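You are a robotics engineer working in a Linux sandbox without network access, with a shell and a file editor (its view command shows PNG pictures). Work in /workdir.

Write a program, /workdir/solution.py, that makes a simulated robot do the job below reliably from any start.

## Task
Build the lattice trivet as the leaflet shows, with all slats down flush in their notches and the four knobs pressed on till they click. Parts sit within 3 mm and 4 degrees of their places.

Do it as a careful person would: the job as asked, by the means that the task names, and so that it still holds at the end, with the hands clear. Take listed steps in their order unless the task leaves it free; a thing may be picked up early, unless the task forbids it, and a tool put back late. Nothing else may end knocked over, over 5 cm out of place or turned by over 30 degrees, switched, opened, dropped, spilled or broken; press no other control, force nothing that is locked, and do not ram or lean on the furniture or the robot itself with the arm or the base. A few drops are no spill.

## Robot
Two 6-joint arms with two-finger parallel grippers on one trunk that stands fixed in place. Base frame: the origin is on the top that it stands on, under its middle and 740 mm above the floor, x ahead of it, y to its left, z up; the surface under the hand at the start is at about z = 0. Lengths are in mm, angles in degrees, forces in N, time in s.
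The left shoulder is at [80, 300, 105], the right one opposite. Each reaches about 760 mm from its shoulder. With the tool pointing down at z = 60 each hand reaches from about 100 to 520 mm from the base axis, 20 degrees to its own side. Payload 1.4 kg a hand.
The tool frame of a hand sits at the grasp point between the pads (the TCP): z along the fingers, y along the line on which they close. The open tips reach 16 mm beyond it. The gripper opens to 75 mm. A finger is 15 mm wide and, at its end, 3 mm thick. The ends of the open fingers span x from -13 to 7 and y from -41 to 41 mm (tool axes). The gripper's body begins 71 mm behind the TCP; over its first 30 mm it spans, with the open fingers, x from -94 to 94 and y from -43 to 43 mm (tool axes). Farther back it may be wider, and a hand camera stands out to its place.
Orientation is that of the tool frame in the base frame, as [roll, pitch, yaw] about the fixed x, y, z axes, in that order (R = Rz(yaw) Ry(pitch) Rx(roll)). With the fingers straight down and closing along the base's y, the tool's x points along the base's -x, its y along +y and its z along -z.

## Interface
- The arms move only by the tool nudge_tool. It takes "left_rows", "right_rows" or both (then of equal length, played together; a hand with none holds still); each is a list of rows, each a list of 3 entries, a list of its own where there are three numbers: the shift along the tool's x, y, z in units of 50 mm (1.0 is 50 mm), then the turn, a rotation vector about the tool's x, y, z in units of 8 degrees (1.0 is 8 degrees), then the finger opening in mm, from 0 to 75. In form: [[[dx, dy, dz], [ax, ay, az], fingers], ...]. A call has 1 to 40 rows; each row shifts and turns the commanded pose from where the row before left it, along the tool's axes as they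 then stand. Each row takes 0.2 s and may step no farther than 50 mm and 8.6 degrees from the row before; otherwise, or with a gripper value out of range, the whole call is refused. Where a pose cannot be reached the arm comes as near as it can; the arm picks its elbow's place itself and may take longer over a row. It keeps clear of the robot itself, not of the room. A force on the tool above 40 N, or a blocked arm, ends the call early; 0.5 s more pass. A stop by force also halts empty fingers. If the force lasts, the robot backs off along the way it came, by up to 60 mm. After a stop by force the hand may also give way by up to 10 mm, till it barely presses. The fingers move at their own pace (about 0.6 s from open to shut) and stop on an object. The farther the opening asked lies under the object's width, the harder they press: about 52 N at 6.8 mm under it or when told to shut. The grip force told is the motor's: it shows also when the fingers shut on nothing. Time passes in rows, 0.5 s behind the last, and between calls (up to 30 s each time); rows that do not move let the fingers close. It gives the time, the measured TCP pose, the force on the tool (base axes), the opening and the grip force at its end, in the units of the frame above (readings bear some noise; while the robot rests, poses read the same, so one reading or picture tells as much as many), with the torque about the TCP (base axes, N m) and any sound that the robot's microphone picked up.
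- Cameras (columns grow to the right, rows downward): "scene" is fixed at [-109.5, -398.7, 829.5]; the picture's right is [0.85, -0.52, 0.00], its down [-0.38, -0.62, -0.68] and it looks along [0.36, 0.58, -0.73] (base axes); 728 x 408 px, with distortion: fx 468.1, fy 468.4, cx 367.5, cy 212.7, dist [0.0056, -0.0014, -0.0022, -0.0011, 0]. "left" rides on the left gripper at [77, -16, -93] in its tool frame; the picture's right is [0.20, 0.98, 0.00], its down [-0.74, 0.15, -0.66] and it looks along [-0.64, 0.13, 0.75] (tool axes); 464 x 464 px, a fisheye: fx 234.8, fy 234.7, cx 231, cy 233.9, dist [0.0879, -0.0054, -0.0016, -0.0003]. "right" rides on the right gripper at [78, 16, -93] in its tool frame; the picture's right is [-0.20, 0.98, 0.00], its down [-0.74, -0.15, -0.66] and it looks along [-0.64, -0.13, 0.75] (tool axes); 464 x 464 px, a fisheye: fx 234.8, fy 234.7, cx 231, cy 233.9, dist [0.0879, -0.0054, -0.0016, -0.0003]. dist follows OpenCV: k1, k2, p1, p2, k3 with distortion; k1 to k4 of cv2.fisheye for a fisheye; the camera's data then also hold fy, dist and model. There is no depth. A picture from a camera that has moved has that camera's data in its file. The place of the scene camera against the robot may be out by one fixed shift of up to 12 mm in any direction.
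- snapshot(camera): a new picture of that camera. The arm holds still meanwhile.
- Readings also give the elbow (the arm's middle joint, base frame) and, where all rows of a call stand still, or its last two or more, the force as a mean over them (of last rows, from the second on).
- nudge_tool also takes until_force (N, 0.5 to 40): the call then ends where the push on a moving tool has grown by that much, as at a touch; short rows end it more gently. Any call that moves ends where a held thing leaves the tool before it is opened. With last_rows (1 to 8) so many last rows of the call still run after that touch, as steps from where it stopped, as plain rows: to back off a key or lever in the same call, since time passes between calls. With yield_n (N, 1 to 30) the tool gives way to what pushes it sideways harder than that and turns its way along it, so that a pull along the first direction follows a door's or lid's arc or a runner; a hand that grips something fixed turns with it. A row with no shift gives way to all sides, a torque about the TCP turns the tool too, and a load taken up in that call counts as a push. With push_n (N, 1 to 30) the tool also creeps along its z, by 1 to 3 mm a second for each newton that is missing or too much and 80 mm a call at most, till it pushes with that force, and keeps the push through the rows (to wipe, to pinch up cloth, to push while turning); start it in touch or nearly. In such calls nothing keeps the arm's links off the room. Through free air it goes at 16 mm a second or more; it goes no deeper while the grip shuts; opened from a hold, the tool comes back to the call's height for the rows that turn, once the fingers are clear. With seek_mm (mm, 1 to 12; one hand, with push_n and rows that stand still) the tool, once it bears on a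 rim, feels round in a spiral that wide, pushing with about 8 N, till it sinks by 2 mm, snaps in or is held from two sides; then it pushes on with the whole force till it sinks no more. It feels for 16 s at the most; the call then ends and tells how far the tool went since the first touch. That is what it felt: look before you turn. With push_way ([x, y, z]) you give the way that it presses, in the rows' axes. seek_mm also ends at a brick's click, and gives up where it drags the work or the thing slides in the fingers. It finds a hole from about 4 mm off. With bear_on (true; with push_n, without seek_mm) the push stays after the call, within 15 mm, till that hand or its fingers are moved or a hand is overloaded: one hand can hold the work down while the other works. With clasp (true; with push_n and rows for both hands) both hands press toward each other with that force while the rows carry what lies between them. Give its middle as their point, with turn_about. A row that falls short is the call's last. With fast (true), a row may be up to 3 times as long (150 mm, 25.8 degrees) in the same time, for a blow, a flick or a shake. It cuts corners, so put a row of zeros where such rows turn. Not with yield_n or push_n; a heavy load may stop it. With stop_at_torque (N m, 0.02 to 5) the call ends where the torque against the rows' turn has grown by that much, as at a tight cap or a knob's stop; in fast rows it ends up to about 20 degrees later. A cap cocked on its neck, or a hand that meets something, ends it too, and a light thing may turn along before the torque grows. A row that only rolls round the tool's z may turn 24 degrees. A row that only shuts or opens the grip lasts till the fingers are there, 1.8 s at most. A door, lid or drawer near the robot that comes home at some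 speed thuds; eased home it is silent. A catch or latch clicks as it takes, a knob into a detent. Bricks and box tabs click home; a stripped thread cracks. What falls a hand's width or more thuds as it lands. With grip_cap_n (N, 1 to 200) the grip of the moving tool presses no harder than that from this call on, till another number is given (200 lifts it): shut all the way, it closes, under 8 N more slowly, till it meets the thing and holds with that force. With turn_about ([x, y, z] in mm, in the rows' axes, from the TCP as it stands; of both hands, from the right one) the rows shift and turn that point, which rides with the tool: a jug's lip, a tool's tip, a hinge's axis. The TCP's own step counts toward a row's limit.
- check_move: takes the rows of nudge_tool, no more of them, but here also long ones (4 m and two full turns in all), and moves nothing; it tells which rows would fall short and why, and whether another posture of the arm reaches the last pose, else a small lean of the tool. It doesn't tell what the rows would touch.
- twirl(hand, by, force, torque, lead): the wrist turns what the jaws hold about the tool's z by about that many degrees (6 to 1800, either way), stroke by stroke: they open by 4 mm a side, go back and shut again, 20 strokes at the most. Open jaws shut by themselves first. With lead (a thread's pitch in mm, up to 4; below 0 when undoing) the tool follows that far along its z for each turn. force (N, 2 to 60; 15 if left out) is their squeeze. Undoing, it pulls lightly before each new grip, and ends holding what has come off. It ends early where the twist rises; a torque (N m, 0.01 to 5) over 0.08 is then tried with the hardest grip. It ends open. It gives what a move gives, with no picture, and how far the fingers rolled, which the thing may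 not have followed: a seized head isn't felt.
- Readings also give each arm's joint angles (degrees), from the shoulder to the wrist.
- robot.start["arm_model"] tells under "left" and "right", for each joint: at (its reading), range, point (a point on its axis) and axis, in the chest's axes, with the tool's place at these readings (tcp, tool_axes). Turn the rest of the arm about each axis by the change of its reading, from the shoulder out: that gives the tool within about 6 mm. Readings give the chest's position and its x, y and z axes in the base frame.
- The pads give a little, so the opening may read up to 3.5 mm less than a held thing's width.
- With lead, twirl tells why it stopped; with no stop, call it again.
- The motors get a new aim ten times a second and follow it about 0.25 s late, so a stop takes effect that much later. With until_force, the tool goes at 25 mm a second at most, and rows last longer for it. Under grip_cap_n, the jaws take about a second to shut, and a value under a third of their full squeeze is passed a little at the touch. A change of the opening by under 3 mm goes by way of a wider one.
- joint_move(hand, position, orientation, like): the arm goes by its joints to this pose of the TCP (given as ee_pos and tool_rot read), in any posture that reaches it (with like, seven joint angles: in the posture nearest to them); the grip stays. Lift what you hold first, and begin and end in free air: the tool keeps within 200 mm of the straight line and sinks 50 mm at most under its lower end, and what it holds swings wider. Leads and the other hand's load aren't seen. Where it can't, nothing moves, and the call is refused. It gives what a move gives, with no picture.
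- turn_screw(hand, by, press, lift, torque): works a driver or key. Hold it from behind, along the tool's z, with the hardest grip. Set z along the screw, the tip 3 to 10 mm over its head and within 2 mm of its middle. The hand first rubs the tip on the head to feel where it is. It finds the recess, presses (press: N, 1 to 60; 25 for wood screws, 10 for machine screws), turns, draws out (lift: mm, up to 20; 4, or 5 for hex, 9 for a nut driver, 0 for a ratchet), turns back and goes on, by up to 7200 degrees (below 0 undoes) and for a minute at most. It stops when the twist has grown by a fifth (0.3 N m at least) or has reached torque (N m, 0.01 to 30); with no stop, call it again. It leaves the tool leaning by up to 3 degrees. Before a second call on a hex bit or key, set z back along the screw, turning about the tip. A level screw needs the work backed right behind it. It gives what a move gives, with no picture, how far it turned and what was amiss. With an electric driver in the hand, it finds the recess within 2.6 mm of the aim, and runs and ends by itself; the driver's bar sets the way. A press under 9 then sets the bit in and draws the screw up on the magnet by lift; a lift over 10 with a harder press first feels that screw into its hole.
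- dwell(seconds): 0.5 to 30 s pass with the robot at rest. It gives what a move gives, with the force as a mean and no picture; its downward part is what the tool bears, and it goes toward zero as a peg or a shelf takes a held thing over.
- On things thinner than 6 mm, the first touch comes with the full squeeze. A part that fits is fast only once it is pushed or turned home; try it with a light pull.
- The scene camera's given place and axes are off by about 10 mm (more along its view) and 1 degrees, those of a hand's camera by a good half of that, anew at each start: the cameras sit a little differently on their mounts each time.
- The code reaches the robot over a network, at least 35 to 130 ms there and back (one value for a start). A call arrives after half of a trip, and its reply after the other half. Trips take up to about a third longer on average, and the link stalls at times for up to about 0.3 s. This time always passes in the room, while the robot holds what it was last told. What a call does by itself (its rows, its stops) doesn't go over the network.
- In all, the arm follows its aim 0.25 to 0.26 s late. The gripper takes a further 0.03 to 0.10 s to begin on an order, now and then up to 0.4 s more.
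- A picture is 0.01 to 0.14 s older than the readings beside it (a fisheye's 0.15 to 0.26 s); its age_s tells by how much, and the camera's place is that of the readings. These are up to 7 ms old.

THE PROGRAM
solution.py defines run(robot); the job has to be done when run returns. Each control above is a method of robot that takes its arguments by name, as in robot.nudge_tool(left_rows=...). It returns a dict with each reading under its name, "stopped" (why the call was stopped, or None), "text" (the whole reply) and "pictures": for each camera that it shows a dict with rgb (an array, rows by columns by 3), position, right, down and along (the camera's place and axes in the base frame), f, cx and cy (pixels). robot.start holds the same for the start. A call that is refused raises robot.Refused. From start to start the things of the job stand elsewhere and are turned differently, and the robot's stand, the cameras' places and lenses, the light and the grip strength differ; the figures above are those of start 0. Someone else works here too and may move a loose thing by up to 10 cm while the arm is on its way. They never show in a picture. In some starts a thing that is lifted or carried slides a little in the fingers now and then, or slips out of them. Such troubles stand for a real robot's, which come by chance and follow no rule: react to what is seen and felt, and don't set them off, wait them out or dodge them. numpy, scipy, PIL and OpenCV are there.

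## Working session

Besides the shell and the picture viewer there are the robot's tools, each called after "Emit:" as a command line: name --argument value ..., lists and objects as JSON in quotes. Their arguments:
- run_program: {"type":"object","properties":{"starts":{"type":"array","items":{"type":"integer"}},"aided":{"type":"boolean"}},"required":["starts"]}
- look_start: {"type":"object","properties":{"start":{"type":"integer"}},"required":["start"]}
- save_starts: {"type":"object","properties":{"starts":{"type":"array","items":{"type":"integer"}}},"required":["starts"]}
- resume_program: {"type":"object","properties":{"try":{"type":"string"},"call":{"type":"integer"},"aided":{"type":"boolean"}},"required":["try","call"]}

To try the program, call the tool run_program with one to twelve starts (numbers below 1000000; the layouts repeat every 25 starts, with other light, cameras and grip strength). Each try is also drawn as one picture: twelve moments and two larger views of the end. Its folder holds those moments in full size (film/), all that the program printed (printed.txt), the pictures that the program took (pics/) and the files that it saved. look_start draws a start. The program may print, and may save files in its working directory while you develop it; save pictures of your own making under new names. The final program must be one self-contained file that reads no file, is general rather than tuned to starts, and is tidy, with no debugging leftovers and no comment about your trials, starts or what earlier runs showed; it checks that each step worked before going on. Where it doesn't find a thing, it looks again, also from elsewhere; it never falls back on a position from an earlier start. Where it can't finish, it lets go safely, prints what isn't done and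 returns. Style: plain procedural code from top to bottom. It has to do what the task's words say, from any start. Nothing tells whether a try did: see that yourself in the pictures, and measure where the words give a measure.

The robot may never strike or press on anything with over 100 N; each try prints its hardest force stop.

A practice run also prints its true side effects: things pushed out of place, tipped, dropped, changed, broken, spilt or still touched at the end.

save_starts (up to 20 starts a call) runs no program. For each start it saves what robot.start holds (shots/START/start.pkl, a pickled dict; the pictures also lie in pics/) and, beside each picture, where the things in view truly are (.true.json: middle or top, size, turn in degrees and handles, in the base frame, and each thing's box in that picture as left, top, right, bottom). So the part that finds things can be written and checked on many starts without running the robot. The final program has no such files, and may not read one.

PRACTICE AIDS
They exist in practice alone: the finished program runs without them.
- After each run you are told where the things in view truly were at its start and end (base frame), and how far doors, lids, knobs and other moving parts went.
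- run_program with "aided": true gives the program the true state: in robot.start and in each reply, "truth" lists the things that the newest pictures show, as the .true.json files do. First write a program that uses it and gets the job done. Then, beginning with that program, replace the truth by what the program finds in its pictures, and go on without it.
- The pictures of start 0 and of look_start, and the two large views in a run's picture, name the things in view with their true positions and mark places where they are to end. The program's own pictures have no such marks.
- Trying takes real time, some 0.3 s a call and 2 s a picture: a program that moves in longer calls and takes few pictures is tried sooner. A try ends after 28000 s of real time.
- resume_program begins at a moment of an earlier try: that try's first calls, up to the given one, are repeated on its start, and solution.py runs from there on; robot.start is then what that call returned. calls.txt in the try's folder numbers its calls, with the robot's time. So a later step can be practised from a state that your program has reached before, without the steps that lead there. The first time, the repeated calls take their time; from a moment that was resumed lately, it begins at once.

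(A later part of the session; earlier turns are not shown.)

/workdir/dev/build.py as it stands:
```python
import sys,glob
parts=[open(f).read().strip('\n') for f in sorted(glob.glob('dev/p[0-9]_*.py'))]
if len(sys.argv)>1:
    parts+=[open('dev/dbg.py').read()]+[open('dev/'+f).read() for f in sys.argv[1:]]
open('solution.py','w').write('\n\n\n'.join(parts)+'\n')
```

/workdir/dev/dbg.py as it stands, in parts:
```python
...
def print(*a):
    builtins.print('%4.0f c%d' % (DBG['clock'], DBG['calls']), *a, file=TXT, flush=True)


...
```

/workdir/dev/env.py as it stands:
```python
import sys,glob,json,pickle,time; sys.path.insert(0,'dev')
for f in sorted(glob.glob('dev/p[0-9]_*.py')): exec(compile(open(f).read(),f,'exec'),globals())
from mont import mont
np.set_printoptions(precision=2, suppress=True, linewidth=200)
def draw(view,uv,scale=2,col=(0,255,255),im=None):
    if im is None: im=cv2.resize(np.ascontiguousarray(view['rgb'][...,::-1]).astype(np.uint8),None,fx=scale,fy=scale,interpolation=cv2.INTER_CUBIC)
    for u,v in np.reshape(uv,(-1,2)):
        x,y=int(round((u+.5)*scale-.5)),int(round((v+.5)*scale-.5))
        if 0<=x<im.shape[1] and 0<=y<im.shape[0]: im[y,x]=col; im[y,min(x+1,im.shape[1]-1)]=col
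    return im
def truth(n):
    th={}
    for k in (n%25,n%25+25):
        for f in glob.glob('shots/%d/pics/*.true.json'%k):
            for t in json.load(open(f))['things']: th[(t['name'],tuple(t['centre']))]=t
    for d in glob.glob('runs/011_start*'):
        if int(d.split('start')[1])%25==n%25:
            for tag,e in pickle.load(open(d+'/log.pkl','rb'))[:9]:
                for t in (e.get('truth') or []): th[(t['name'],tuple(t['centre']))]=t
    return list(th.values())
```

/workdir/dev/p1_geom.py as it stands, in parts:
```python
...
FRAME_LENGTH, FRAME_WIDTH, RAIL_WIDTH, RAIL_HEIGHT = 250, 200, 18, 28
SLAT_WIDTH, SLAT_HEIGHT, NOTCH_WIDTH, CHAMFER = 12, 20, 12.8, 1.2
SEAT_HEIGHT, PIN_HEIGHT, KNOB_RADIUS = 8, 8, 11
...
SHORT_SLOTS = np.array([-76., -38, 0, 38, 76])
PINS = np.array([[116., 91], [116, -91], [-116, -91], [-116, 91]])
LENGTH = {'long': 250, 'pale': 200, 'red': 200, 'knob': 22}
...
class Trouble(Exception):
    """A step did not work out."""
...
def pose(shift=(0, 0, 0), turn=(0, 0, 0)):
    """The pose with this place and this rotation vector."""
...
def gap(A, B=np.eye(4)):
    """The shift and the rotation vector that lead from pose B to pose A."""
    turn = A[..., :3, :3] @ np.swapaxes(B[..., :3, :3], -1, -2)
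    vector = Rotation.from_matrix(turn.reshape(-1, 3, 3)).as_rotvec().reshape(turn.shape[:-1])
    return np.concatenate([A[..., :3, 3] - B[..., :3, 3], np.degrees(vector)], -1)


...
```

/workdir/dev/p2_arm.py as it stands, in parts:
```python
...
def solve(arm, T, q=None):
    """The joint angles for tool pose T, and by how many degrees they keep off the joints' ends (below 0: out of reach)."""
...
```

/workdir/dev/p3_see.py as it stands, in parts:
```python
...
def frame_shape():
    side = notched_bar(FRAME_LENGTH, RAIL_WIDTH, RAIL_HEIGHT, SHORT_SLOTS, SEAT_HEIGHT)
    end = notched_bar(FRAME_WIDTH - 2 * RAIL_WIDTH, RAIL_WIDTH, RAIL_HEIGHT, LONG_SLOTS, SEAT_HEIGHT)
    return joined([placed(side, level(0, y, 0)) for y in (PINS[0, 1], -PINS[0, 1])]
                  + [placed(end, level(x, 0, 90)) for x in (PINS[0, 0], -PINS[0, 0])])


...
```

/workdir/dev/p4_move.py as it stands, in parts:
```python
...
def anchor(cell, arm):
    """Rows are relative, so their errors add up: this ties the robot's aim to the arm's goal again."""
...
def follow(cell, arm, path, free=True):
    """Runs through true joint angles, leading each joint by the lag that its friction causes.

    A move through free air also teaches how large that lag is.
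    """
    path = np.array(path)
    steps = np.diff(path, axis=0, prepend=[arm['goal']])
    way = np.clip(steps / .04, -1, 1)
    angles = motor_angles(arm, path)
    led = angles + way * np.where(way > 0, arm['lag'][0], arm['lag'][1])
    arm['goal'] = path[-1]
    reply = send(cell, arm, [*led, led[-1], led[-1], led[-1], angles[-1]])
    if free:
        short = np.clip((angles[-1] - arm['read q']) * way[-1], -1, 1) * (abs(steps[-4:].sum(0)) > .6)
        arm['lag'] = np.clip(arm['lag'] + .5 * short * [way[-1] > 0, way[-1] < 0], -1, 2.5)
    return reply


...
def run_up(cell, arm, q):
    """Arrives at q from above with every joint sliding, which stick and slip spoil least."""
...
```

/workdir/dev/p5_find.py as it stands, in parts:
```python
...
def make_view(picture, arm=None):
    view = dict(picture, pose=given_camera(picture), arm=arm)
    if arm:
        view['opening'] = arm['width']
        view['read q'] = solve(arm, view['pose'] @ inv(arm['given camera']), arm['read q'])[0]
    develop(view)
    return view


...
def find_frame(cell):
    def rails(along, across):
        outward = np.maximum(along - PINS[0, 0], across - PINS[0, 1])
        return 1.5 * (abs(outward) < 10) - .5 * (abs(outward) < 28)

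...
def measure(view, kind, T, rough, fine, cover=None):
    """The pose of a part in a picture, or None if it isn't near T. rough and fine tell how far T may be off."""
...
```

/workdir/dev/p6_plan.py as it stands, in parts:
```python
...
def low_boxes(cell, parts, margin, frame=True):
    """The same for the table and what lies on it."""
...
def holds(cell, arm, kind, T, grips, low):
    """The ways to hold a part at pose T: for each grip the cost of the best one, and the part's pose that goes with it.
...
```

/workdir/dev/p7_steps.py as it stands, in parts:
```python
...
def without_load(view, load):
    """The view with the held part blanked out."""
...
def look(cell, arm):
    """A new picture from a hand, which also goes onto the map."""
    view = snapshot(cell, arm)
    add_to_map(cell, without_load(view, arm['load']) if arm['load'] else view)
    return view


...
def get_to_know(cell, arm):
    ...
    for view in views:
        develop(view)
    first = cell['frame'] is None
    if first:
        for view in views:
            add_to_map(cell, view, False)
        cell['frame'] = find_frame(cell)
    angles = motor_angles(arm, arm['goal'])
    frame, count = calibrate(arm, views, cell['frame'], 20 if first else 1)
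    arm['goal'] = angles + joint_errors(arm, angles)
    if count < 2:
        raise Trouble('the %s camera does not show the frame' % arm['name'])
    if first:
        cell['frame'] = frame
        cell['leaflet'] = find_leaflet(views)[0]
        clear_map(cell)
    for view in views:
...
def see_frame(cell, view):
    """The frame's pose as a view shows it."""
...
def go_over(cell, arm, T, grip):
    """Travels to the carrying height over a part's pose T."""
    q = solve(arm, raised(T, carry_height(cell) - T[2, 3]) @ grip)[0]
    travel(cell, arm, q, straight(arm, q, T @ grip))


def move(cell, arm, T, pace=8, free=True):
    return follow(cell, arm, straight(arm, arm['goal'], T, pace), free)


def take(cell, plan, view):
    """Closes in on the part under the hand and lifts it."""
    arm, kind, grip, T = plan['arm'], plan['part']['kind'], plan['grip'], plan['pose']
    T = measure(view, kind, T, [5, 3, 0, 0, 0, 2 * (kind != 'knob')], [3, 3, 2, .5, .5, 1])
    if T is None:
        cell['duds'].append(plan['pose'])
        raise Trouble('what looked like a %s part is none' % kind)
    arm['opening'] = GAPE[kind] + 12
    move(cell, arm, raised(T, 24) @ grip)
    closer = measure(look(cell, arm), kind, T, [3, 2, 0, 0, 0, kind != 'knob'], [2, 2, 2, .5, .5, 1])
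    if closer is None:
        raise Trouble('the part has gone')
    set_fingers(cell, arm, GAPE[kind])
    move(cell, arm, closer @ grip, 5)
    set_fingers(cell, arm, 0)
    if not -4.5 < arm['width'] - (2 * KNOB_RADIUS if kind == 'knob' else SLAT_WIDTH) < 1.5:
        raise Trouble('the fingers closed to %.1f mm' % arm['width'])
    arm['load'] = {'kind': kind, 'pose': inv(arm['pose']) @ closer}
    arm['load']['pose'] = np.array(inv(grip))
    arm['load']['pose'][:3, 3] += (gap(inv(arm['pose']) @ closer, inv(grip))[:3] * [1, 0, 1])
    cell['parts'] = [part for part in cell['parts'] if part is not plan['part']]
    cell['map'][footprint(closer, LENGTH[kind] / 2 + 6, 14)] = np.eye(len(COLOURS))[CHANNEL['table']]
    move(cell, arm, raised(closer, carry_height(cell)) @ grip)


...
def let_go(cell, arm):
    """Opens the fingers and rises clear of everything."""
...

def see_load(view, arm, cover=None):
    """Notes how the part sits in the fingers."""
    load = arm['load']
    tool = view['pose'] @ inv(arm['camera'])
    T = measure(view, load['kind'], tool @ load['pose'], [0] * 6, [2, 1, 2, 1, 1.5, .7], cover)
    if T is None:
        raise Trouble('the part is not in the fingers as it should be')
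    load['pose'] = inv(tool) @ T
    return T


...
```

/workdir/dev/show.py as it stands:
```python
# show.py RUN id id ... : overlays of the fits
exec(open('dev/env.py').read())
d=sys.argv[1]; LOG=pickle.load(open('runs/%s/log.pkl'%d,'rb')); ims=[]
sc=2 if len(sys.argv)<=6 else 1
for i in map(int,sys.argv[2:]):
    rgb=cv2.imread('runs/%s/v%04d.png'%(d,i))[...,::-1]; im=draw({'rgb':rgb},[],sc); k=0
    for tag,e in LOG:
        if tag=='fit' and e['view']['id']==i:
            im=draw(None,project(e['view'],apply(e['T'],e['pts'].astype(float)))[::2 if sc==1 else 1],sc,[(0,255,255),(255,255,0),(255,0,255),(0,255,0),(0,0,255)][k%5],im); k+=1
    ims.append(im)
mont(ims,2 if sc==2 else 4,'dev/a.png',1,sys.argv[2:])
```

View /workdir/dev/a.png

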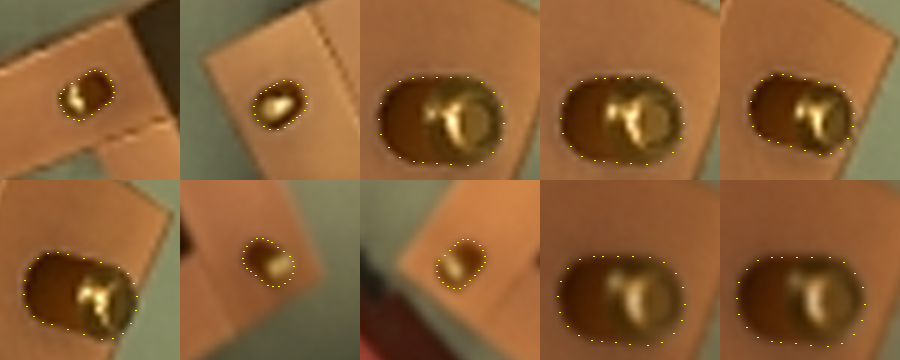

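```bash
cd /workdir; python3 - <<'EOF'
def sub(f,*pairs):
    p='/workdir/dev/'+f; s=open(p).read()
    for a,b in pairs:
        assert a in s,(f,a); s=s.replace(a,b)
    open(p,'w').write(s)
sub('p1_geom.py',("PINS = np.array([[116., 91], [116, -91], [-116, -91], [-116, 91]])","PINS = np.array([[114., 91], [114, -91], [-114, -91], [-114, 91]])\nEND_RAIL, SIDE_RAIL = (FRAME_LENGTH - RAIL_WIDTH) / 2, (FRAME_WIDTH - RAIL_WIDTH) / 2"))
sub('p3_see.py',("(PINS[0, 1], -PINS[0, 1])","(SIDE_RAIL, -SIDE_RAIL)"),("(PINS[0, 0], -PINS[0, 0])","(END_RAIL, -END_RAIL)"))
sub('p5_find.py',("along - PINS[0, 0], across - PINS[0, 1]","along - END_RAIL, across - SIDE_RAIL"),
 ("""        view['opening'] = arm['width']
        view['read q'] = solve(arm, view['pose'] @ inv(arm['given camera']), arm['read q'])[0]
""","""        view['opening'], view['read q'] = arm['width'], arm['read q']
"""))
sub('p4_move.py',("arm['lag'] + .5 * short","arm['lag'] + .35 * short"))
p='/workdir/dev/p7_steps.py'; s=open(p).read()
s=s.replace("20 if first else 1","20 if first else 6")
s=s.replace("""    arm['load'] = {'kind': kind, 'pose': inv(arm['pose']) @ closer}
    arm['load']['pose'] = np.array(inv(grip))
    arm['load']['pose'][:3, 3] += (gap(inv(arm['pose']) @ closer, inv(grip))[:3] * [1, 0, 1])
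""","""    arm['load'] = {'kind': kind, 'pose': between_pads(kind, inv(arm['pose']) @ closer, inv(grip))}
""")
s=s.replace('''def take(cell, plan, view):''','''def between_pads(kind, T, planned):
    """A part's pose in the tool's axes, as far as the pads allow it; a picture doesn't tell how a knob is turned."""
    middle = pose([0, 0, KNOB_RADIUS if kind == 'knob' else SLAT_HEIGHT / 2])
    change = gap(T @ middle, planned @ middle) * [1, 0, 1, 0, kind != 'knob', 0]
    held = pose(turn=change[3:]) @ planned @ middle
    held[:3, 3] = (planned @ middle)[:3, 3] + change[:3]
    return held @ inv(middle)


def take(cell, plan, view):''')
a=s.index('def see_load')
s=s[:a]+'''def see_load(view, arm):
    """Notes how the part sits in the fingers."""
    load, kind = arm['load'], arm['load']['kind']
    tool = view['pose'] @ inv(arm['camera'])
    expected = tool @ between_pads(kind, load['pose'], load['planned'])
    T = measure(view, kind, expected, [0] * 6, [2, .7, 2, .4, 1.5, .6] if kind != 'knob' else [1.5, 1.5, 1.5, .01, .01, .01])
    if T is None:
        raise Trouble('the part is not in the fingers as it should be')
    load['pose'] = inv(tool) @ T
    return T


def see_both(cell, arm, place):
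    """The held part's place in the frame, and how far off that the part is, in the place's axes."""
    view = look(cell, arm)
    held = see_load(view, arm)
    target = see_frame(cell, without_load(view, arm['load'])) @ place
    return target, gap(inv(target) @ held)


def bring(cell, arm, target, height, how):
    """Moves the held part to a height over its place."""
    T = target @ pose([0, 0, height]) @ inv(arm['load']['pose'])
    if how == 'run up':
        return run_up(cell, arm, solve(arm, T, arm['goal'])[0])
    return move(cell, arm, T, 3, how == 'free')


def fit_part(cell, kind, place):
    arm = cell['left']
    grip = inv(arm['load']['pose'])
    T = holds(cell, arm, kind, cell['frame'] @ place, grip[None], low_boxes(cell, [], 1, False))[1][0]
    place = inv(cell['frame']) @ T
    go_over(cell, arm, T, grip)
    anchor(cell, arm)
    target, miss = see_both(cell, arm, place)
    rim = PIN_HEIGHT if kind == 'knob' else SLAT_HEIGHT
    for _ in range(20):
        across = abs(miss[1]) + np.radians(abs(miss[5])) * LENGTH[kind] / 2 * (kind != 'knob')
        height = miss[2] + np.radians(abs(miss[4])) * LENGTH[kind] / 2 * (kind != 'knob')
        if height < 4 and (kind != 'long' or abs(miss[0]) < .7):
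            break
        if height < rim - 3:
            bring(cell, arm, target, 12 if kind != 'knob' else 3, 'touch')
            bring(cell, arm, target, -3 if kind != 'knob' else -20, 'touch')
        elif rim + 2.5 < miss[2] < rim + 8 and across < .8 and abs(miss[0]) < (.8 if kind == 'knob' else 1.5):
            bring(cell, arm, target, rim - 9, 'touch')
            if (inv(target) @ arm['pose'] @ arm['load']['pose'])[2, 3] < rim - 4:
                bring(cell, arm, target, -3 if kind != 'knob' else -20, 'touch')
        else:
            if miss[2] < rim + 2:
                bring(cell, arm, target, rim + 6, 'touch')
            bring(cell, arm, target, rim + 5, 'run up')
        target, miss = see_both(cell, arm, place)
    else:
        raise Trouble('the %s part does not go in' % kind)
    let_go(cell, arm)
    cell['built'].append((kind, np.round(place)))
    view = look(cell, arm)
    target = see_frame(cell, view) @ place
    T = measure(view, kind, target, [0] * 6, [2, 1, 2, 1, 1, 1])
    print('  SEATED', None if T is None else gap(inv(target) @ T))
'''
s=s.replace("arm['load'] = {'kind': kind, 'pose'","arm['load'] = {'kind': kind, 'planned': inv(grip), 'pose'")
open(p,'w').write(s)
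EOF
cat > dev/x_none.py <<'EOF'
EOF
python3 dev/build.py x_none.py
```

```text
(no output)
```

Emit:
run_program --starts '[0,5,22]' --aided true

```text
start 0: the program ran to its end; ended at 221 s after 99 calls; force stops 0; side effects: tv long1 is still touched; picture: runs/014_start0/film.png
truly, at the start (base frame, mm): trivet frame middle [246.0, 233.0, 18.0], turned -95.0 degrees; long slat middle [111.0, 503.0, 10.0], turned -90.0 degrees; long slat middle [175.0, 542.0, 10.0], turned -104.0 degrees; long slat middle [259.0, 546.0, 10.0], turned -80.0 degrees; long slat middle [313.0, 512.0, 10.0], turned -90.0 degrees; short slat middle [238.0, -76.0, 10.0], turned -3.0 degrees; short slat middle [272.0, 66.0, 10.0], turned 6.0 degrees; short slat middle [272.0, 12.0, 10.0], turned -1.0 degrees; short slat middle [272.0, -138.0, 10.0], turned -4.0 degrees; short slat middle [258.0, -28.0, 10.0], turned -5.0 degrees; corner knob middle [435.0, 531.0, 11.0], turned 125.0 degrees; corner knob middle [434.0, 429.0, 11.0], turned 57.0 degrees; corner knob middle [359.0, 482.0, 11.0], turned 67.0 degrees; corner knob middle [349.0, 429.0, 11.0], turned 111.0 degrees; tall glass middle [618.0, -279.0, 75.0], turned -70.0 degrees; leaflet middle [548.0, 110.0, 133.0], turned -80.0 degrees
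truly, at the end (base frame, mm): trivet frame middle [245.0, 233.0, 18.0], turned -94.0 degrees; long slat middle [111.0, 503.0, 10.0], turned -90.0 degrees; long slat middle [299.0, 230.0, 18.0], turned 86.0 degrees; long slat middle [259.0, 546.0, 10.0], turned -80.0 degrees; long slat middle [313.0, 512.0, 10.0], turned -90.0 degrees; short slat middle [238.0, -76.0, 10.0], turned -3.0 degrees; short slat middle [272.0, 66.0, 10.0], turned 6.0 degrees; short slat middle [272.0, 12.0, 10.0], turned -1.0 degrees; short slat middle [272.0, -138.0, 10.0], turned -4.0 degrees; short slat middle [258.0, -28.0, 10.0], turned -5.0 degrees; corner knob middle [349.0, 429.0, 11.0], turned 111.0 degrees; tall glass middle [618.0, -279.0, 75.0], turned -70.0 degrees; art brush middle [627.0, -261.0, 125.0], turned 25.0 degrees; art brush middle [631.0, -296.0, 126.0], turned -52.0 degrees; art brush middle [637.0, -269.0, 126.0], turned 28.0 degrees; art brush middle [638.0, -287.0, 126.0], turned -20.0 degrees

start 5: the program ran to its end; ended at 442 s after 199 calls; force stops 0; side effects: tv short2 is still touched; tv long3 is still touched; picture: runs/014_start5/film.png
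truly, at the start (base frame, mm): trivet frame middle [283.0, 131.0, 18.0], turned -81.0 degrees; long slat middle [146.0, 410.0, 10.0], turned -96.0 degrees; long slat middle [196.0, 429.0, 10.0], turned -86.0 degrees; long slat middle [270.0, 439.0, 10.0], turned -96.0 degrees; long slat middle [328.0, 423.0, 10.0], turned -89.0 degrees; short slat middle [269.0, -165.0, 10.0], turned 0.0 degrees; short slat middle [252.0, -40.0, 10.0], turned -5.0 degrees; short slat middle [270.0, -86.0, 10.0], turned 2.0 degrees; short slat middle [350.0, -249.0, 10.0], turned 1.0 degrees; short slat middle [230.0, -127.0, 10.0], turned 1.0 degrees; corner knob middle [469.0, 444.0, 11.0], turned 99.0 degrees; corner knob middle [431.0, 409.0, 11.0], turned 92.0 degrees; corner knob middle [366.0, 367.0, 11.0], turned 76.0 degrees; corner knob middle [366.0, 304.0, 11.0], turned 98.0 degrees; art brush middle [627.0, -361.0, 125.0], turned 25.0 degrees; tall glass middle [618.0, -379.0, 75.0], turned -70.0 degrees
truly, at the end (base frame, mm): trivet frame middle [283.0, 131.0, 18.0], turned -81.0 degrees; long slat middle [230.0, 122.0, 18.0], turned 99.0 degrees; long slat middle [337.0, 139.0, 18.0], turned 99.0 degrees; long slat middle [301.0, 134.0, 18.0], turned 99.0 degrees; long slat middle [266.0, 128.0, 18.0], turned 99.0 degrees; short slat middle [269.0, -165.0, 10.0], turned 0.0 degrees; short slat middle [252.0, -40.0, 10.0], turned -5.0 degrees; short slat middle [312.0, 58.0, 29.0], turned 9.0 degrees; short slat middle [350.0, -249.0, 10.0], turned 1.0 degrees; short slat middle [230.0, -127.0, 10.0], turned 1.0 degrees; corner knob middle [469.0, 444.0, 11.0], turned 99.0 degrees; corner knob middle [431.0, 409.0, 11.0], turned 92.0 degrees; corner knob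 middle [366.0, 367.0, 11.0], turned 76.0 degrees; corner knob middle [366.0, 304.0, 11.0], turned 98.0 degrees; art brush middle [627.0, -361.0, 125.0], turned 25.0 degrees; tall glass middle [618.0, -379.0, 75.0], turned -70.0 degrees

start 22: the program ran to its end; ended at 150 s after 65 calls; force stops 0; side effects: tv long0 is still touched; picture: runs/014_start22/film.png
truly, at the start (base frame, mm): trivet frame middle [343.0, 202.0, 18.0], turned -131.0 degrees; long slat middle [380.0, 481.0, 10.0], turned -118.0 degrees; long slat middle [527.0, 424.0, 10.0], turned -137.0 degrees; long slat middle [485.0, 455.0, 10.0], turned -137.0 degrees; long slat middle [575.0, 408.0, 10.0], turned -129.0 degrees; short slat middle [147.0, -14.0, 10.0], turned -48.0 degrees; short slat middle [210.0, 93.0, 10.0], turned -48.0 degrees; short slat middle [234.0, 10.0, 10.0], turned -43.0 degrees; short slat middle [132.0, -89.0, 10.0], turned -63.0 degrees; short slat middle [185.0, 6.0, 10.0], turned -49.0 degrees; corner knob middle [713.0, 313.0, 11.0], turned 57.0 degrees; corner knob middle [504.0, 268.0, 11.0], turned 55.0 degrees; corner knob middle [581.0, 308.0, 11.0], turned 8.0 degrees; corner knob middle [542.0, 239.0, 11.0], turned 31.0 degrees; art brush middle [258.0, -416.0, 125.0], turned -20.0 degrees; tall glass middle [240.0, -422.0, 75.0], turned -115.0 degrees
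truly, at the end (base frame, mm): trivet frame middle [343.0, 202.0, 18.0], turned -131.0 degrees; long slat middle [384.0, 167.0, 19.0], turned -131.0 degrees; long slat middle [527.0, 424.0, 10.0], turned -137.0 degrees; long slat middle [485.0, 455.0, 10.0], turned -137.0 degrees; long slat middle [575.0, 408.0, 10.0], turned -129.0 degrees; short slat middle [147.0, -14.0, 10.0], turned -48.0 degrees; short slat middle [210.0, 93.0, 10.0], turned -48.0 degrees; short slat middle [234.0, 10.0, 10.0], turned -43.0 degrees; short slat middle [132.0, -89.0, 10.0], turned -63.0 degrees; short slat middle [185.0, 6.0, 10.0], turned -49.0 degrees; corner knob middle [713.0, 313.0, 11.0], turned 57.0 degrees; corner knob middle [504.0, 268.0, 11.0], turned 55.0 degrees; corner knob middle [581.0, 308.0, 11.0], turned 8.0 degrees; corner knob middle [542.0, 239.0, 11.0], turned 31.0 degrees; leaflet middle [557.0, 69.0, 133.0], turned -134.0 degrees; art brush middle [258.0, -416.0, 125.0], turned -20.0 degrees
```

```bash
cd /workdir; for s in 0 5 22; do echo == $s; grep -E "MISS|SEATED|TROUBLE|TAKEN|PLAN|TEXT|STOP|END" runs/014_start$s/log.txt | cut -c1-125 | sed 's/frame (.*) load/ld/' | tail -42; tail -8 runs/014_start$s/log.txt | grep -v -E "File|\^" | cut -c1-150; done
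```

```text
== 0
  52 c28 PLAN long ('left', '(175,540,75)', 'x-19/l0', 'cost 7', False) cpu 0.4
  85 c31 PLAN long ('left', '(175,540,75)', 'x-19/l0', 'cost 4', False) cpu 0.2
 101 c37 TAKEN 11.3 [ 0.05  0.    0.03  0.   -0.17  0.  ]
 113 c42   MISS [-0.48 -3.95 41.36 -0.46 -0.38 -0.07] ld [-21.26   0.24  20.21  -0.04   0.42  -0.05]
 116 c44   MISS [-0.93  0.51 22.39  0.06  0.28  0.1 ] ld [-21.26   0.28  20.09  -0.08   0.36  -0.07]
 120 c46   MISS [-0.75 -1.1  22.78 -0.09 -0.1   0.02] ld [-21.29   0.3   20.16  -0.12   0.48  -0.08]
 123 c48   MISS [ 1.31 -0.02 24.41 -0.07  0.21 -0.21] ld [-21.3    0.29  20.17  -0.08   0.35  -0.14]
 129 c51   MISS [ 0.81 -0.4   0.32  0.16  0.36 -0.01] ld [-21.29   0.27  20.1   -0.06   0.09  -0.26]
 135 c54   MISS [-1.15 -0.24  0.4   0.37  0.44  0.03] ld [-21.28   0.28  20.05   0.    -0.    -0.29]
 140 c57   MISS [-2.85  0.1   0.18  0.15  0.24 -0.04] ld [-21.33   0.25  20.24  -0.07   0.15  -0.28]
 146 c60   MISS [-1.97 -0.25  0.18  0.08  0.56  0.09] ld [-21.33   0.25  20.17  -0.    -0.11  -0.34]
 152 c63   MISS [-1.84  0.1   0.19  0.35  0.29 -0.03] ld [-21.37   0.25  20.28  -0.06   0.09  -0.32]
 158 c66   MISS [-1.81 -0.17  0.13  0.21  0.61  0.1 ] ld [-21.33   0.26  20.2   -0.04  -0.18  -0.36]
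 164 c69   MISS [-1.79  0.09  0.19  0.31  0.27 -0.03] ld [-21.34   0.25  20.27  -0.06   0.14  -0.34]
 169 c72   MISS [-1.82 -0.24  0.12  0.33  0.49  0.02] ld [-21.34   0.25  20.21  -0.04  -0.08  -0.37]
 175 c75   MISS [-2.32 -0.08  0.13  0.48  0.49 -0.02] ld [-21.36   0.27  20.22  -0.03  -0.1   -0.37]
 181 c78   MISS [-2.03 -0.29 -0.02  0.1   0.57 -0.01] ld [-21.37   0.24  20.32  -0.03  -0.17  -0.4 ]
 186 c81   MISS [-2.09 -0.16  0.03  0.18  0.56 -0.01] ld [-21.36   0.25  20.27  -0.05  -0.19  -0.41]
 192 c84   MISS [-2.18 -0.23  0.06  0.28  0.55 -0.02] ld [-21.35   0.25  20.26  -0.03  -0.2   -0.42]
 198 c87   MISS [-1.82 -0.16  0.26  0.01  0.31  0.01] ld [-21.28   0.26  20.16  -0.05   0.03  -0.4 ]
 204 c90   MISS [-2.06 -0.21  0.42  0.33  0.23  0.03] ld [-21.26   0.27  20.07  -0.04   0.09  -0.39]
 210 c93   MISS [-2.   -0.26  0.38  0.32  0.19  0.  ] ld [-21.27   0.27  20.11  -0.01   0.13  -0.38]
 215 c96   MISS [-1.98 -0.32  0.37  0.38  0.27 -0.04] ld [-21.28   0.27  20.12  -0.01   0.06  -0.39]
 221 c99   MISS [-1.93 -0.34  0.24  0.23  0.34 -0.03] ld [-21.31   0.26  20.18  -0.03  -0.03  -0.41]
 221 c99 fit_part TROUBLE the long part does not go in
 221 c99 END cpu 48
    r = f(*a, **k)
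    raise Trouble('the %s part does not go in' % kind)
<run_path>.Trouble: the long part does not go in

 221 c99 END cpu 48
== 5
 189 c80   MISS [-0.36 -0.08  0.27 -0.05 -0.13 -0.17] ld [-20.38   0.34  17.71  -0.09  -0.26  -0.54]
 196 c84   SEATED [-0.96  0.2  -0.07  0.22  0.79  0.09]
 196 c84 PLAN long ('left', '(312,425,90)', 'x-19/l0', 'cost 6', False) cpu 0.2
 208 c88 PLAN long ('left', '(318,422,90)', 'x-19/l0', 'cost 5', False) cpu 0.1
 224 c94 TAKEN 11.3 [ 1.27  0.   -0.76  0.    0.08  0.  ]
 236 c99   MISS [ 2.16  0.98 44.22 -0.33  0.43  0.62] ld [-19.91   0.3   17.94  -0.1   -0.6   -0.41]
 239 c101   MISS [-0.8   1.29 24.67 -0.01 -0.28  0.22] ld [-19.93   0.29  17.98  -0.07  -0.55  -0.42]
 243 c103   MISS [ 0.06  0.18 25.17  0.02 -0.19  0.05] ld [-19.88   0.32  17.9   -0.08  -0.55  -0.45]
 249 c106   MISS [-0.79 -0.04 -0.53 -0.44 -0.05 -0.14] ld [-20.14   0.1   18.48   0.18  -0.14  -0.34]
 255 c109   MISS [ 1.31  0.28 -0.98 -0.1  -0.52 -0.35] ld [-20.51  -0.12  19.15   0.36   0.38  -0.25]
 261 c112   MISS [ 0.21  0.22 -0.59  0.02 -0.5  -0.3 ] ld [-20.56  -0.21  19.4    0.26   0.96  -0.21]
 268 c116   SEATED [-0.61  0.06 -0.63 -0.22  0.26 -0.07]
 268 c116 PLAN long ('left', '(135,412,85)', 'x19/l0', 'cost 27', False) cpu 0.1
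 281 c120 PLAN long ('left', '(132,410,82)', 'x19/l15', 'cost 18', False) cpu 0.1
 297 c126 TAKEN 11.2 [-0.16  0.   -0.1   0.   -0.13  0.  ]
 309 c131   MISS [ 2.06  1.51 42.    0.01 -0.49  0.5 ] ld [19.5  -0.08 19.32 -0.01 15.83 -0.5 ]
 313 c133   MISS [ 1.2   1.14 25.99  0.23 -0.63  0.15] ld [19.51 -0.05 19.06  0.   15.98 -0.51]
 317 c135   MISS [ 0.07  0.73 24.99  0.27 -0.33  0.06] ld [19.49 -0.02 18.91 -0.   16.04 -0.51]
 321 c137   MISS [ 1.01 -0.44 24.6  -0.08 -0.27 -0.06] ld [19.51 -0.01 18.95  0.02 16.07 -0.5 ]
 326 c140   MISS [ 0.55  0.06  1.04 -0.07  0.06 -0.04] ld [19.48 -0.02 19.    0.05 16.12 -0.58]
 334 c144   SEATED [ 0.7   0.14  0.08 -0.81 -0.05  0.06]
 334 c144 PLAN pale ('left', '(258,-78,0)', 'x-36/l0', 'cost 19', False) cpu 0.4
 341 c147 PLAN pale ('left', '(258,-90,2)', 'x-36/l0', 'cost 5', False) cpu 0.7
 356 c153 TAKEN 11.4 [ 0.49  0.   -4.54  0.   -0.12  0.  ]
 360 c157   MISS [ 1.91  1.73 40.99  1.06 -0.17  0.03] ld [-37.69   0.33  17.46   0.08  -0.23  -0.21]
 364 c159   MISS [-1.11  0.34 25.54  0.09 -0.27  0.16] ld [-35.31   0.31  17.35  -0.01   0.37  -0.23]
 367 c161   MISS [-2.03  0.8  21.35  0.05 -0.45  0.07] ld [-34.94   0.5   17.03  -0.08   0.69  -0.38]
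 373 c164   MISS [-0.48  1.38 25.69 -0.11 -0.88  0.15] ld [-33.44   0.52  16.69  -0.04   2.08  -0.2 ]
 377 c166   MISS [-0.21  0.01 25.74  0.19 -0.5   0.01] ld [-32.8    0.56  16.14  -0.06   2.45  -0.27]
 383 c169   MISS [-0.42 -0.96 14.73 -0.64  0.55 -0.4 ] ld [-34.02   0.6   16.24  -0.01   2.61  -0.15]
 389 c172   MISS [-0.36 -1.15 15.04 -0.65 -0.43 -0.34] ld [-34.05   0.66  16.17  -0.08   2.95   0.01]
 394 c175   MISS [-0.27 -1.26 14.99 -0.81 -0.37 -0.37] ld [-34.1    0.66  16.22  -0.12   3.06   0.06]
 400 c178   MISS [-0.25 -1.35 14.81 -0.91 -0.26 -0.36] ld [-34.17   0.65  16.24  -0.13   3.06   0.08]
 406 c181   MISS [-0.26 -1.4  14.86 -0.87 -0.38 -0.3 ] ld [-34.15   0.65  16.29  -0.16   3.04   0.09]
 412 c184   MISS [-0.23 -1.41 14.65 -0.9  -0.44 -0.2 ] ld [-34.17   0.59  16.45  -0.15   3.11   0.03]
 419 c187   MISS [-0.26 -1.47 14.65 -0.97 -0.4  -0.19] ld [-34.17   0.59  16.49  -0.1    3.2   -0.  ]
 425 c190   MISS [-0.21 -1.41 14.58 -0.97 -0.51 -0.02] ld [-34.18   0.54  16.52  -0.05   3.25  -0.13]
 431 c193   MISS [-0.26 -1.45 14.55 -0.84 -0.5   0.01] ld [-34.2    0.57  16.47  -0.08   3.05  -0.11]
 436 c196   MISS [-0.33 -1.48 14.52 -0.89 -0.27  0.07] ld [-34.22   0.59  16.34  -0.07   2.82  -0.16]
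 442 c199 see_both TROUBLE the frame is not where it was
 442 c199 fit_part TROUBLE the frame is not where it was
 442 c199 END cpu 84
    target = see_frame(cell, without_load(view, arm['load'])) @ place
    raise Trouble('the frame is not where it was')
<run_path>.Trouble: the frame is not where it was

 442 c199 END cpu 84
== 22
  49 c28 PLAN long ('left', '(362,485,63)', 'x-19/l0', 'cost 13', False) cpu 0.7
  86 c31 PLAN long ('left', '(368,485,63)', 'x-19/l0', 'cost 6', False) cpu 0.4
 101 c37 TAKEN 11.5 [-0.64  0.    0.69  0.   -0.01  0.  ]
 107 c41   MISS [ 0.49  0.93 43.3  -1.27 -0.93 -0.17] ld [-22.57  -0.36  20.38   0.51   1.14   0.13]
 110 c43   MISS [ 2.75  0.05 24.53 -0.01 -0.33  0.02] ld [-22.57  -0.32  20.36   0.42   1.3    0.14]
 114 c45   MISS [ 0.65 -0.1  24.24  0.03  0.18  0.33] ld [-22.61  -0.3   20.44   0.4    1.26   0.13]
 117 c47   MISS [ 1.14 -0.04 24.85 -0.1  -0.08  0.03] ld [-22.54  -0.29  20.36   0.36   1.29   0.1 ]
 123 c50   MISS [ 1.39  0.12  0.89  0.35 -0.37 -0.35] ld [-22.52  -0.32  20.55   0.08   1.56   0.06]
 128 c53   MISS [ 0.99  0.09  0.54 -0.03 -0.46 -0.32] ld [-22.57  -0.33  20.62   0.07   1.58   0.05]
 134 c56   MISS [ 1.08  0.1   0.64  0.14 -0.48 -0.35] ld [-22.56  -0.32  20.61   0.1    1.65   0.05]
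 139 c59   MISS [ 1.31  0.13  0.54  0.3  -0.54 -0.35] ld [-22.52  -0.33  20.57   0.09   1.7    0.04]
 145 c62   MISS [ 1.35  0.09  0.19  0.08 -0.62 -0.34] ld [-22.51  -0.31  20.58   0.1    1.7    0.04]
 150 c65 see_both TROUBLE the part is not in the fingers as it should be
 150 c65 fit_part TROUBLE the part is not in the fingers as it should be
 150 c65 END cpu 45
    r = f(*a, **k)
    held = see_load(view, arm)
    raise Trouble('the part is not in the fingers as it should be')
<run_path>.Trouble: the part is not in the fingers as it should be

 150 c65 END cpu 45
```

```bash
cd /workdir; for s in 0 5 22; do ls -l --time-style=full-iso runs/014_start$s/v0*.png runs/014_start$s/film.png| awk '{print substr($7,1,8), $9}' | sed 's/runs.*\///' | awk 'NR%4==1' | tr '\n' ' '; echo; done; head -60 runs/014_start5/calls.txt | tail -5 | cut -c1-200; python3 dev/show.py 014_start5 149 157 166 169 196 199 144 140
```

```text
00:00:00 film.png 21:24:22 v0013.png 21:25:02 v0025.png 21:27:38 v0042.png 21:28:30 v0051.png 21:29:45 v0063.png 21:30:56 v0075.png 21:32:10 v0087.png 21:33:30 v0099.png 
00:00:00 film.png 21:24:22 v0013.png 21:25:03 v0025.png 21:27:44 v0043.png 21:28:39 v0052.png 21:30:24 v0071.png 21:31:23 v0080.png 21:33:22 v0099.png 21:34:22 v0109.png 21:35:30 v0122.png 21:37:25 v0137.png 21:38:40 v0149.png 21:40:11 v0164.png 21:41:40 v0175.png 21:43:28 v0187.png 21:45:06 v0199.png 
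00:00:00 film.png 21:24:27 v0013.png 21:25:04 v0025.png 21:27:36 v0041.png 21:28:32 v0050.png 21:29:48 v0062.png 
56 134.0 s snapshot
57 135.1 s check_move
58 143.8 s nudge_tool
59 145.6 s nudge_tool
60 145.7 s snapshot
```

View /workdir/dev/a.png

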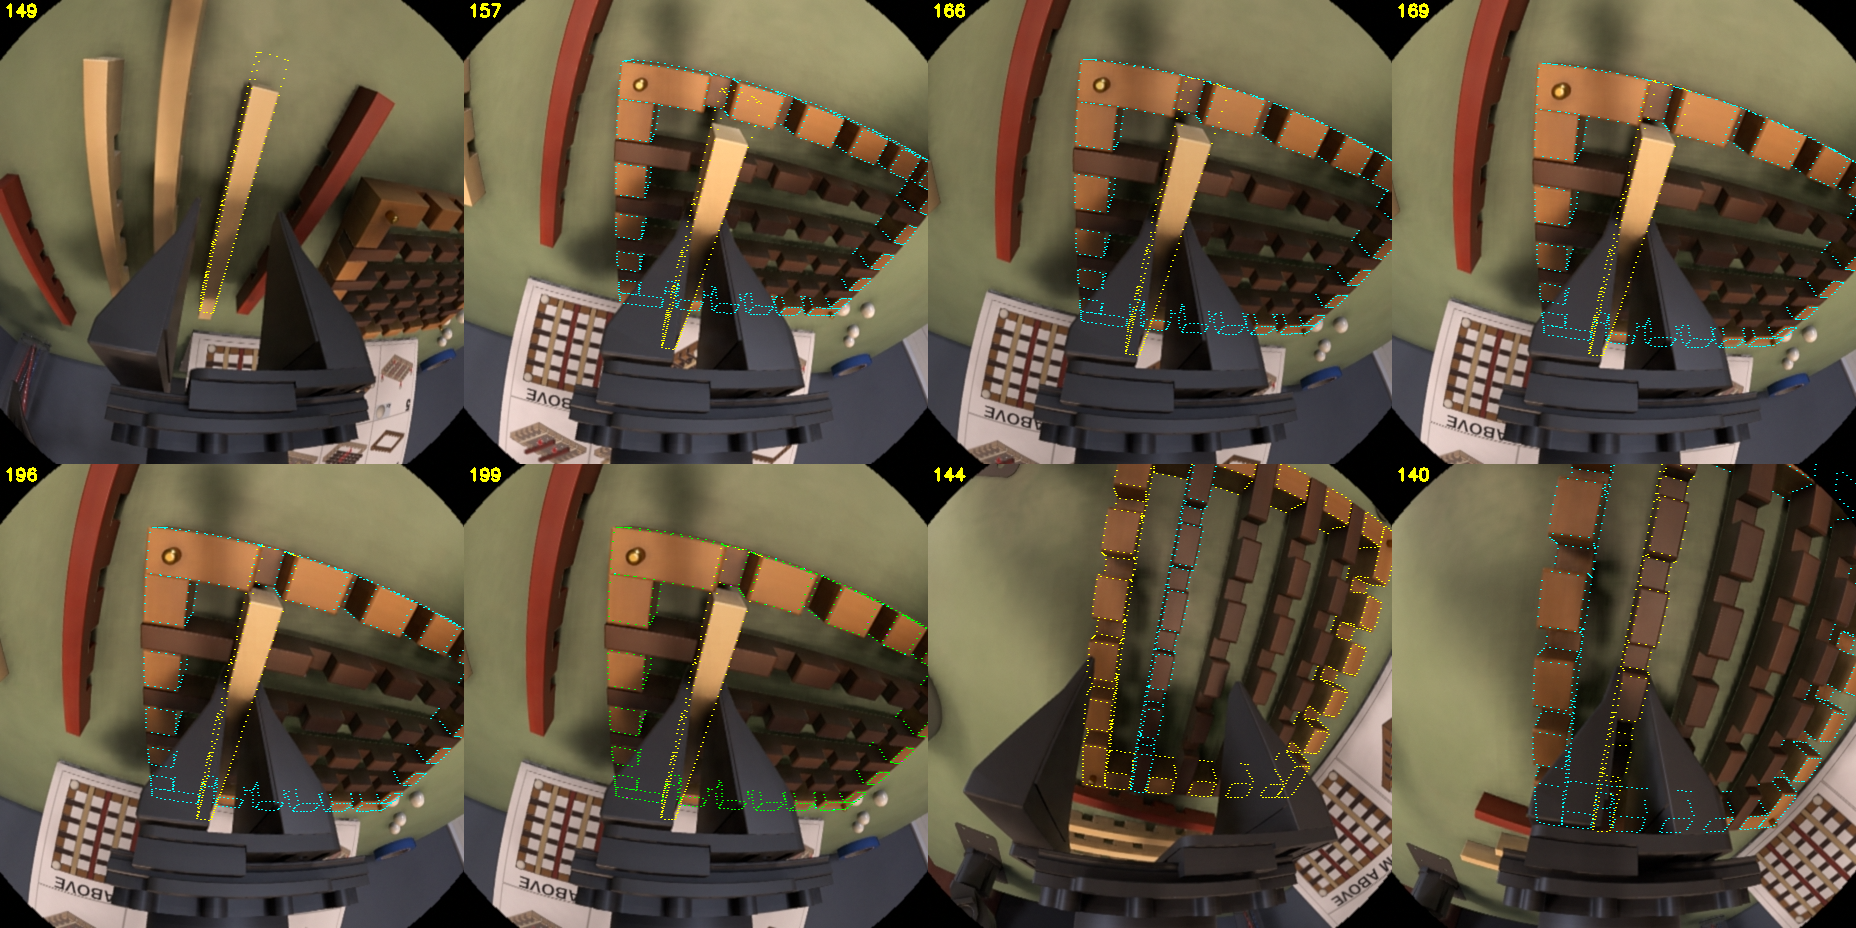

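```bash
cd /workdir; top -bn1 | head -12; for r in 013_start0 013_start5 014_start5; do ls -l --time-style=full-iso runs/$r/v0*.png | awk '{print substr($7,4,5), substr($9,length($9)-6,3)}' | tr '\n' ','; echo; done; ls -l --time-style=full-iso runs/014_start5/ | grep -v v0 | head -30
```

```text
top - 21:48:35 up  2:53,  0 users,  load average: 0.24, 0.14, 0.19
Tasks: 73 total, 1 running, 72 sleep, 0 d-sleep, 0 stopped, 0 zombie
%Cpu(s):  2.1 us,  2.1 sy,  0.0 ni, 89.4 id,  2.1 wa,  0.0 hi,  0.0 si,  4.3 st 
MiB Mem :   3987.2 total,   3539.6 free,    336.8 used,    330.8 buff/cache     
MiB Swap:      0.0 total,      0.0 free,      0.0 used.   3650.5 avail Mem 

  PID USER      PR  NI    VIRT    RES    SHR S  %CPU  %MEM     TIME+ COMMAND
    1 root      10 -10   67504  13188   9992 S   0.0   0.3   1:08.53 process_a+
    2 root      20   0       0      0      0 S   0.0   0.0   0:00.00 kthreadd
    3 root      20   0       0      0      0 S   0.0   0.0   0:00.00 pool_work+
    4 root       0 -20       0      0      0 I   0.0   0.0   0:00.00 kworker/R+
    5 root       0 -20       0      0      0 I   0.0   0.0   0:00.00 kworker/R+
11:20 004,11:27 007,11:39 010,11:49 013,11:56 016,12:04 019,12:13 022,12:24 025,12:30 028,13:31 031,13:43 033,14:26 042,14:37 044,14:46 046,14:56 048,15:06 050,15:18 052,15:28 054,15:37 056,15:46 058,15:59 062,16:18 066,16:29 068,17:17 077,17:27 079,17:37 081,17:47 083,17:57 085,18:08 087,18:19 089,18:31 093,
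11:20 004,11:28 007,11:40 010,11:49 013,11:56 016,12:04 019,12:15 022,12:27 025,12:34 028,13:38 032,13:50 034,14:36 043,14:47 045,14:58 047,15:10 049,15:22 051,15:33 053,15:44 055,15:55 057,16:05 059,16:18 063,16:36 067,16:46 069,17:36 078,17:46 080,17:57 082,18:09 084,18:20 086,18:31 088,18:42 090,18:53 092,19:06 096,
23:48 004,23:56 007,24:10 010,24:22 013,24:31 016,24:39 019,24:50 022,25:03 025,25:11 028,26:34 032,26:45 034,27:44 043,27:56 045,28:09 047,28:21 049,28:39 052,28:55 056,29:17 060,29:28 062,30:24 071,30:36 073,30:50 075,31:03 077,31:23 080,31:40 084,32:04 088,32:17 090,33:22 099,33:33 101,33:44 103,34:05 106,34:22 109,34:43 112,34:57 116,35:18 120,35:30 122,36:41 131,36:56 133,37:10 135,37:25 137,37:50 140,38:09 144,38:25 147,38:40 149,39:19 157,39:32 159,39:48 161,40:11 164,40:25 166,40:49 169,41:14 172,41:40 175,42:06 178,42:32 181,43:02 184,43:28 187,43:56 190,44:20 193,44:45 196,45:06 199,
total 22196
-rw-r--r-- 1 agent agent    4308 1970-01-01 00:00:00.000000000 +0000 calls.txt
drwxr-xr-x 2 agent agent    4096 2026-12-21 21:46:30.900439607 +0000 film
-rw-r--r-- 1 agent agent 1338813 1970-01-01 00:00:00.000000000 +0000 film.png
-rw-r--r-- 1 agent agent 3249889 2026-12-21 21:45:10.600443795 +0000 log.pkl
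-rw-r--r-- 1 agent agent   27314 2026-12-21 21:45:10.576443796 +0000 log.txt
-rw-r--r-- 1 agent agent  134657 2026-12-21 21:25:47.844504438 +0000 m0028.png
-rw-r--r-- 1 agent agent  136285 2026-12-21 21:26:36.116501920 +0000 m0032.png
-rw-r--r-- 1 agent agent  137575 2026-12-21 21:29:19.088493420 +0000 m0060.png
-rw-r--r-- 1 agent agent  138537 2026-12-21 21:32:06.404484694 +0000 m0088.png
-rw-r--r-- 1 agent agent  136392 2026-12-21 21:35:20.748474558 +0000 m0120.png
-rw-r--r-- 1 agent agent  143184 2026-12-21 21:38:26.696464860 +0000 m0147.png
drwxr-xr-x 2 agent agent    4096 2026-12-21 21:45:06.657614137 +0000 pics
-rw-r--r-- 1 agent agent       0 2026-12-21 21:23:22.495324764 +0000 printed.txt
-rw-r--r-- 1 agent agent   62435 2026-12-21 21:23:21.080022664 +0000 solution.py
```

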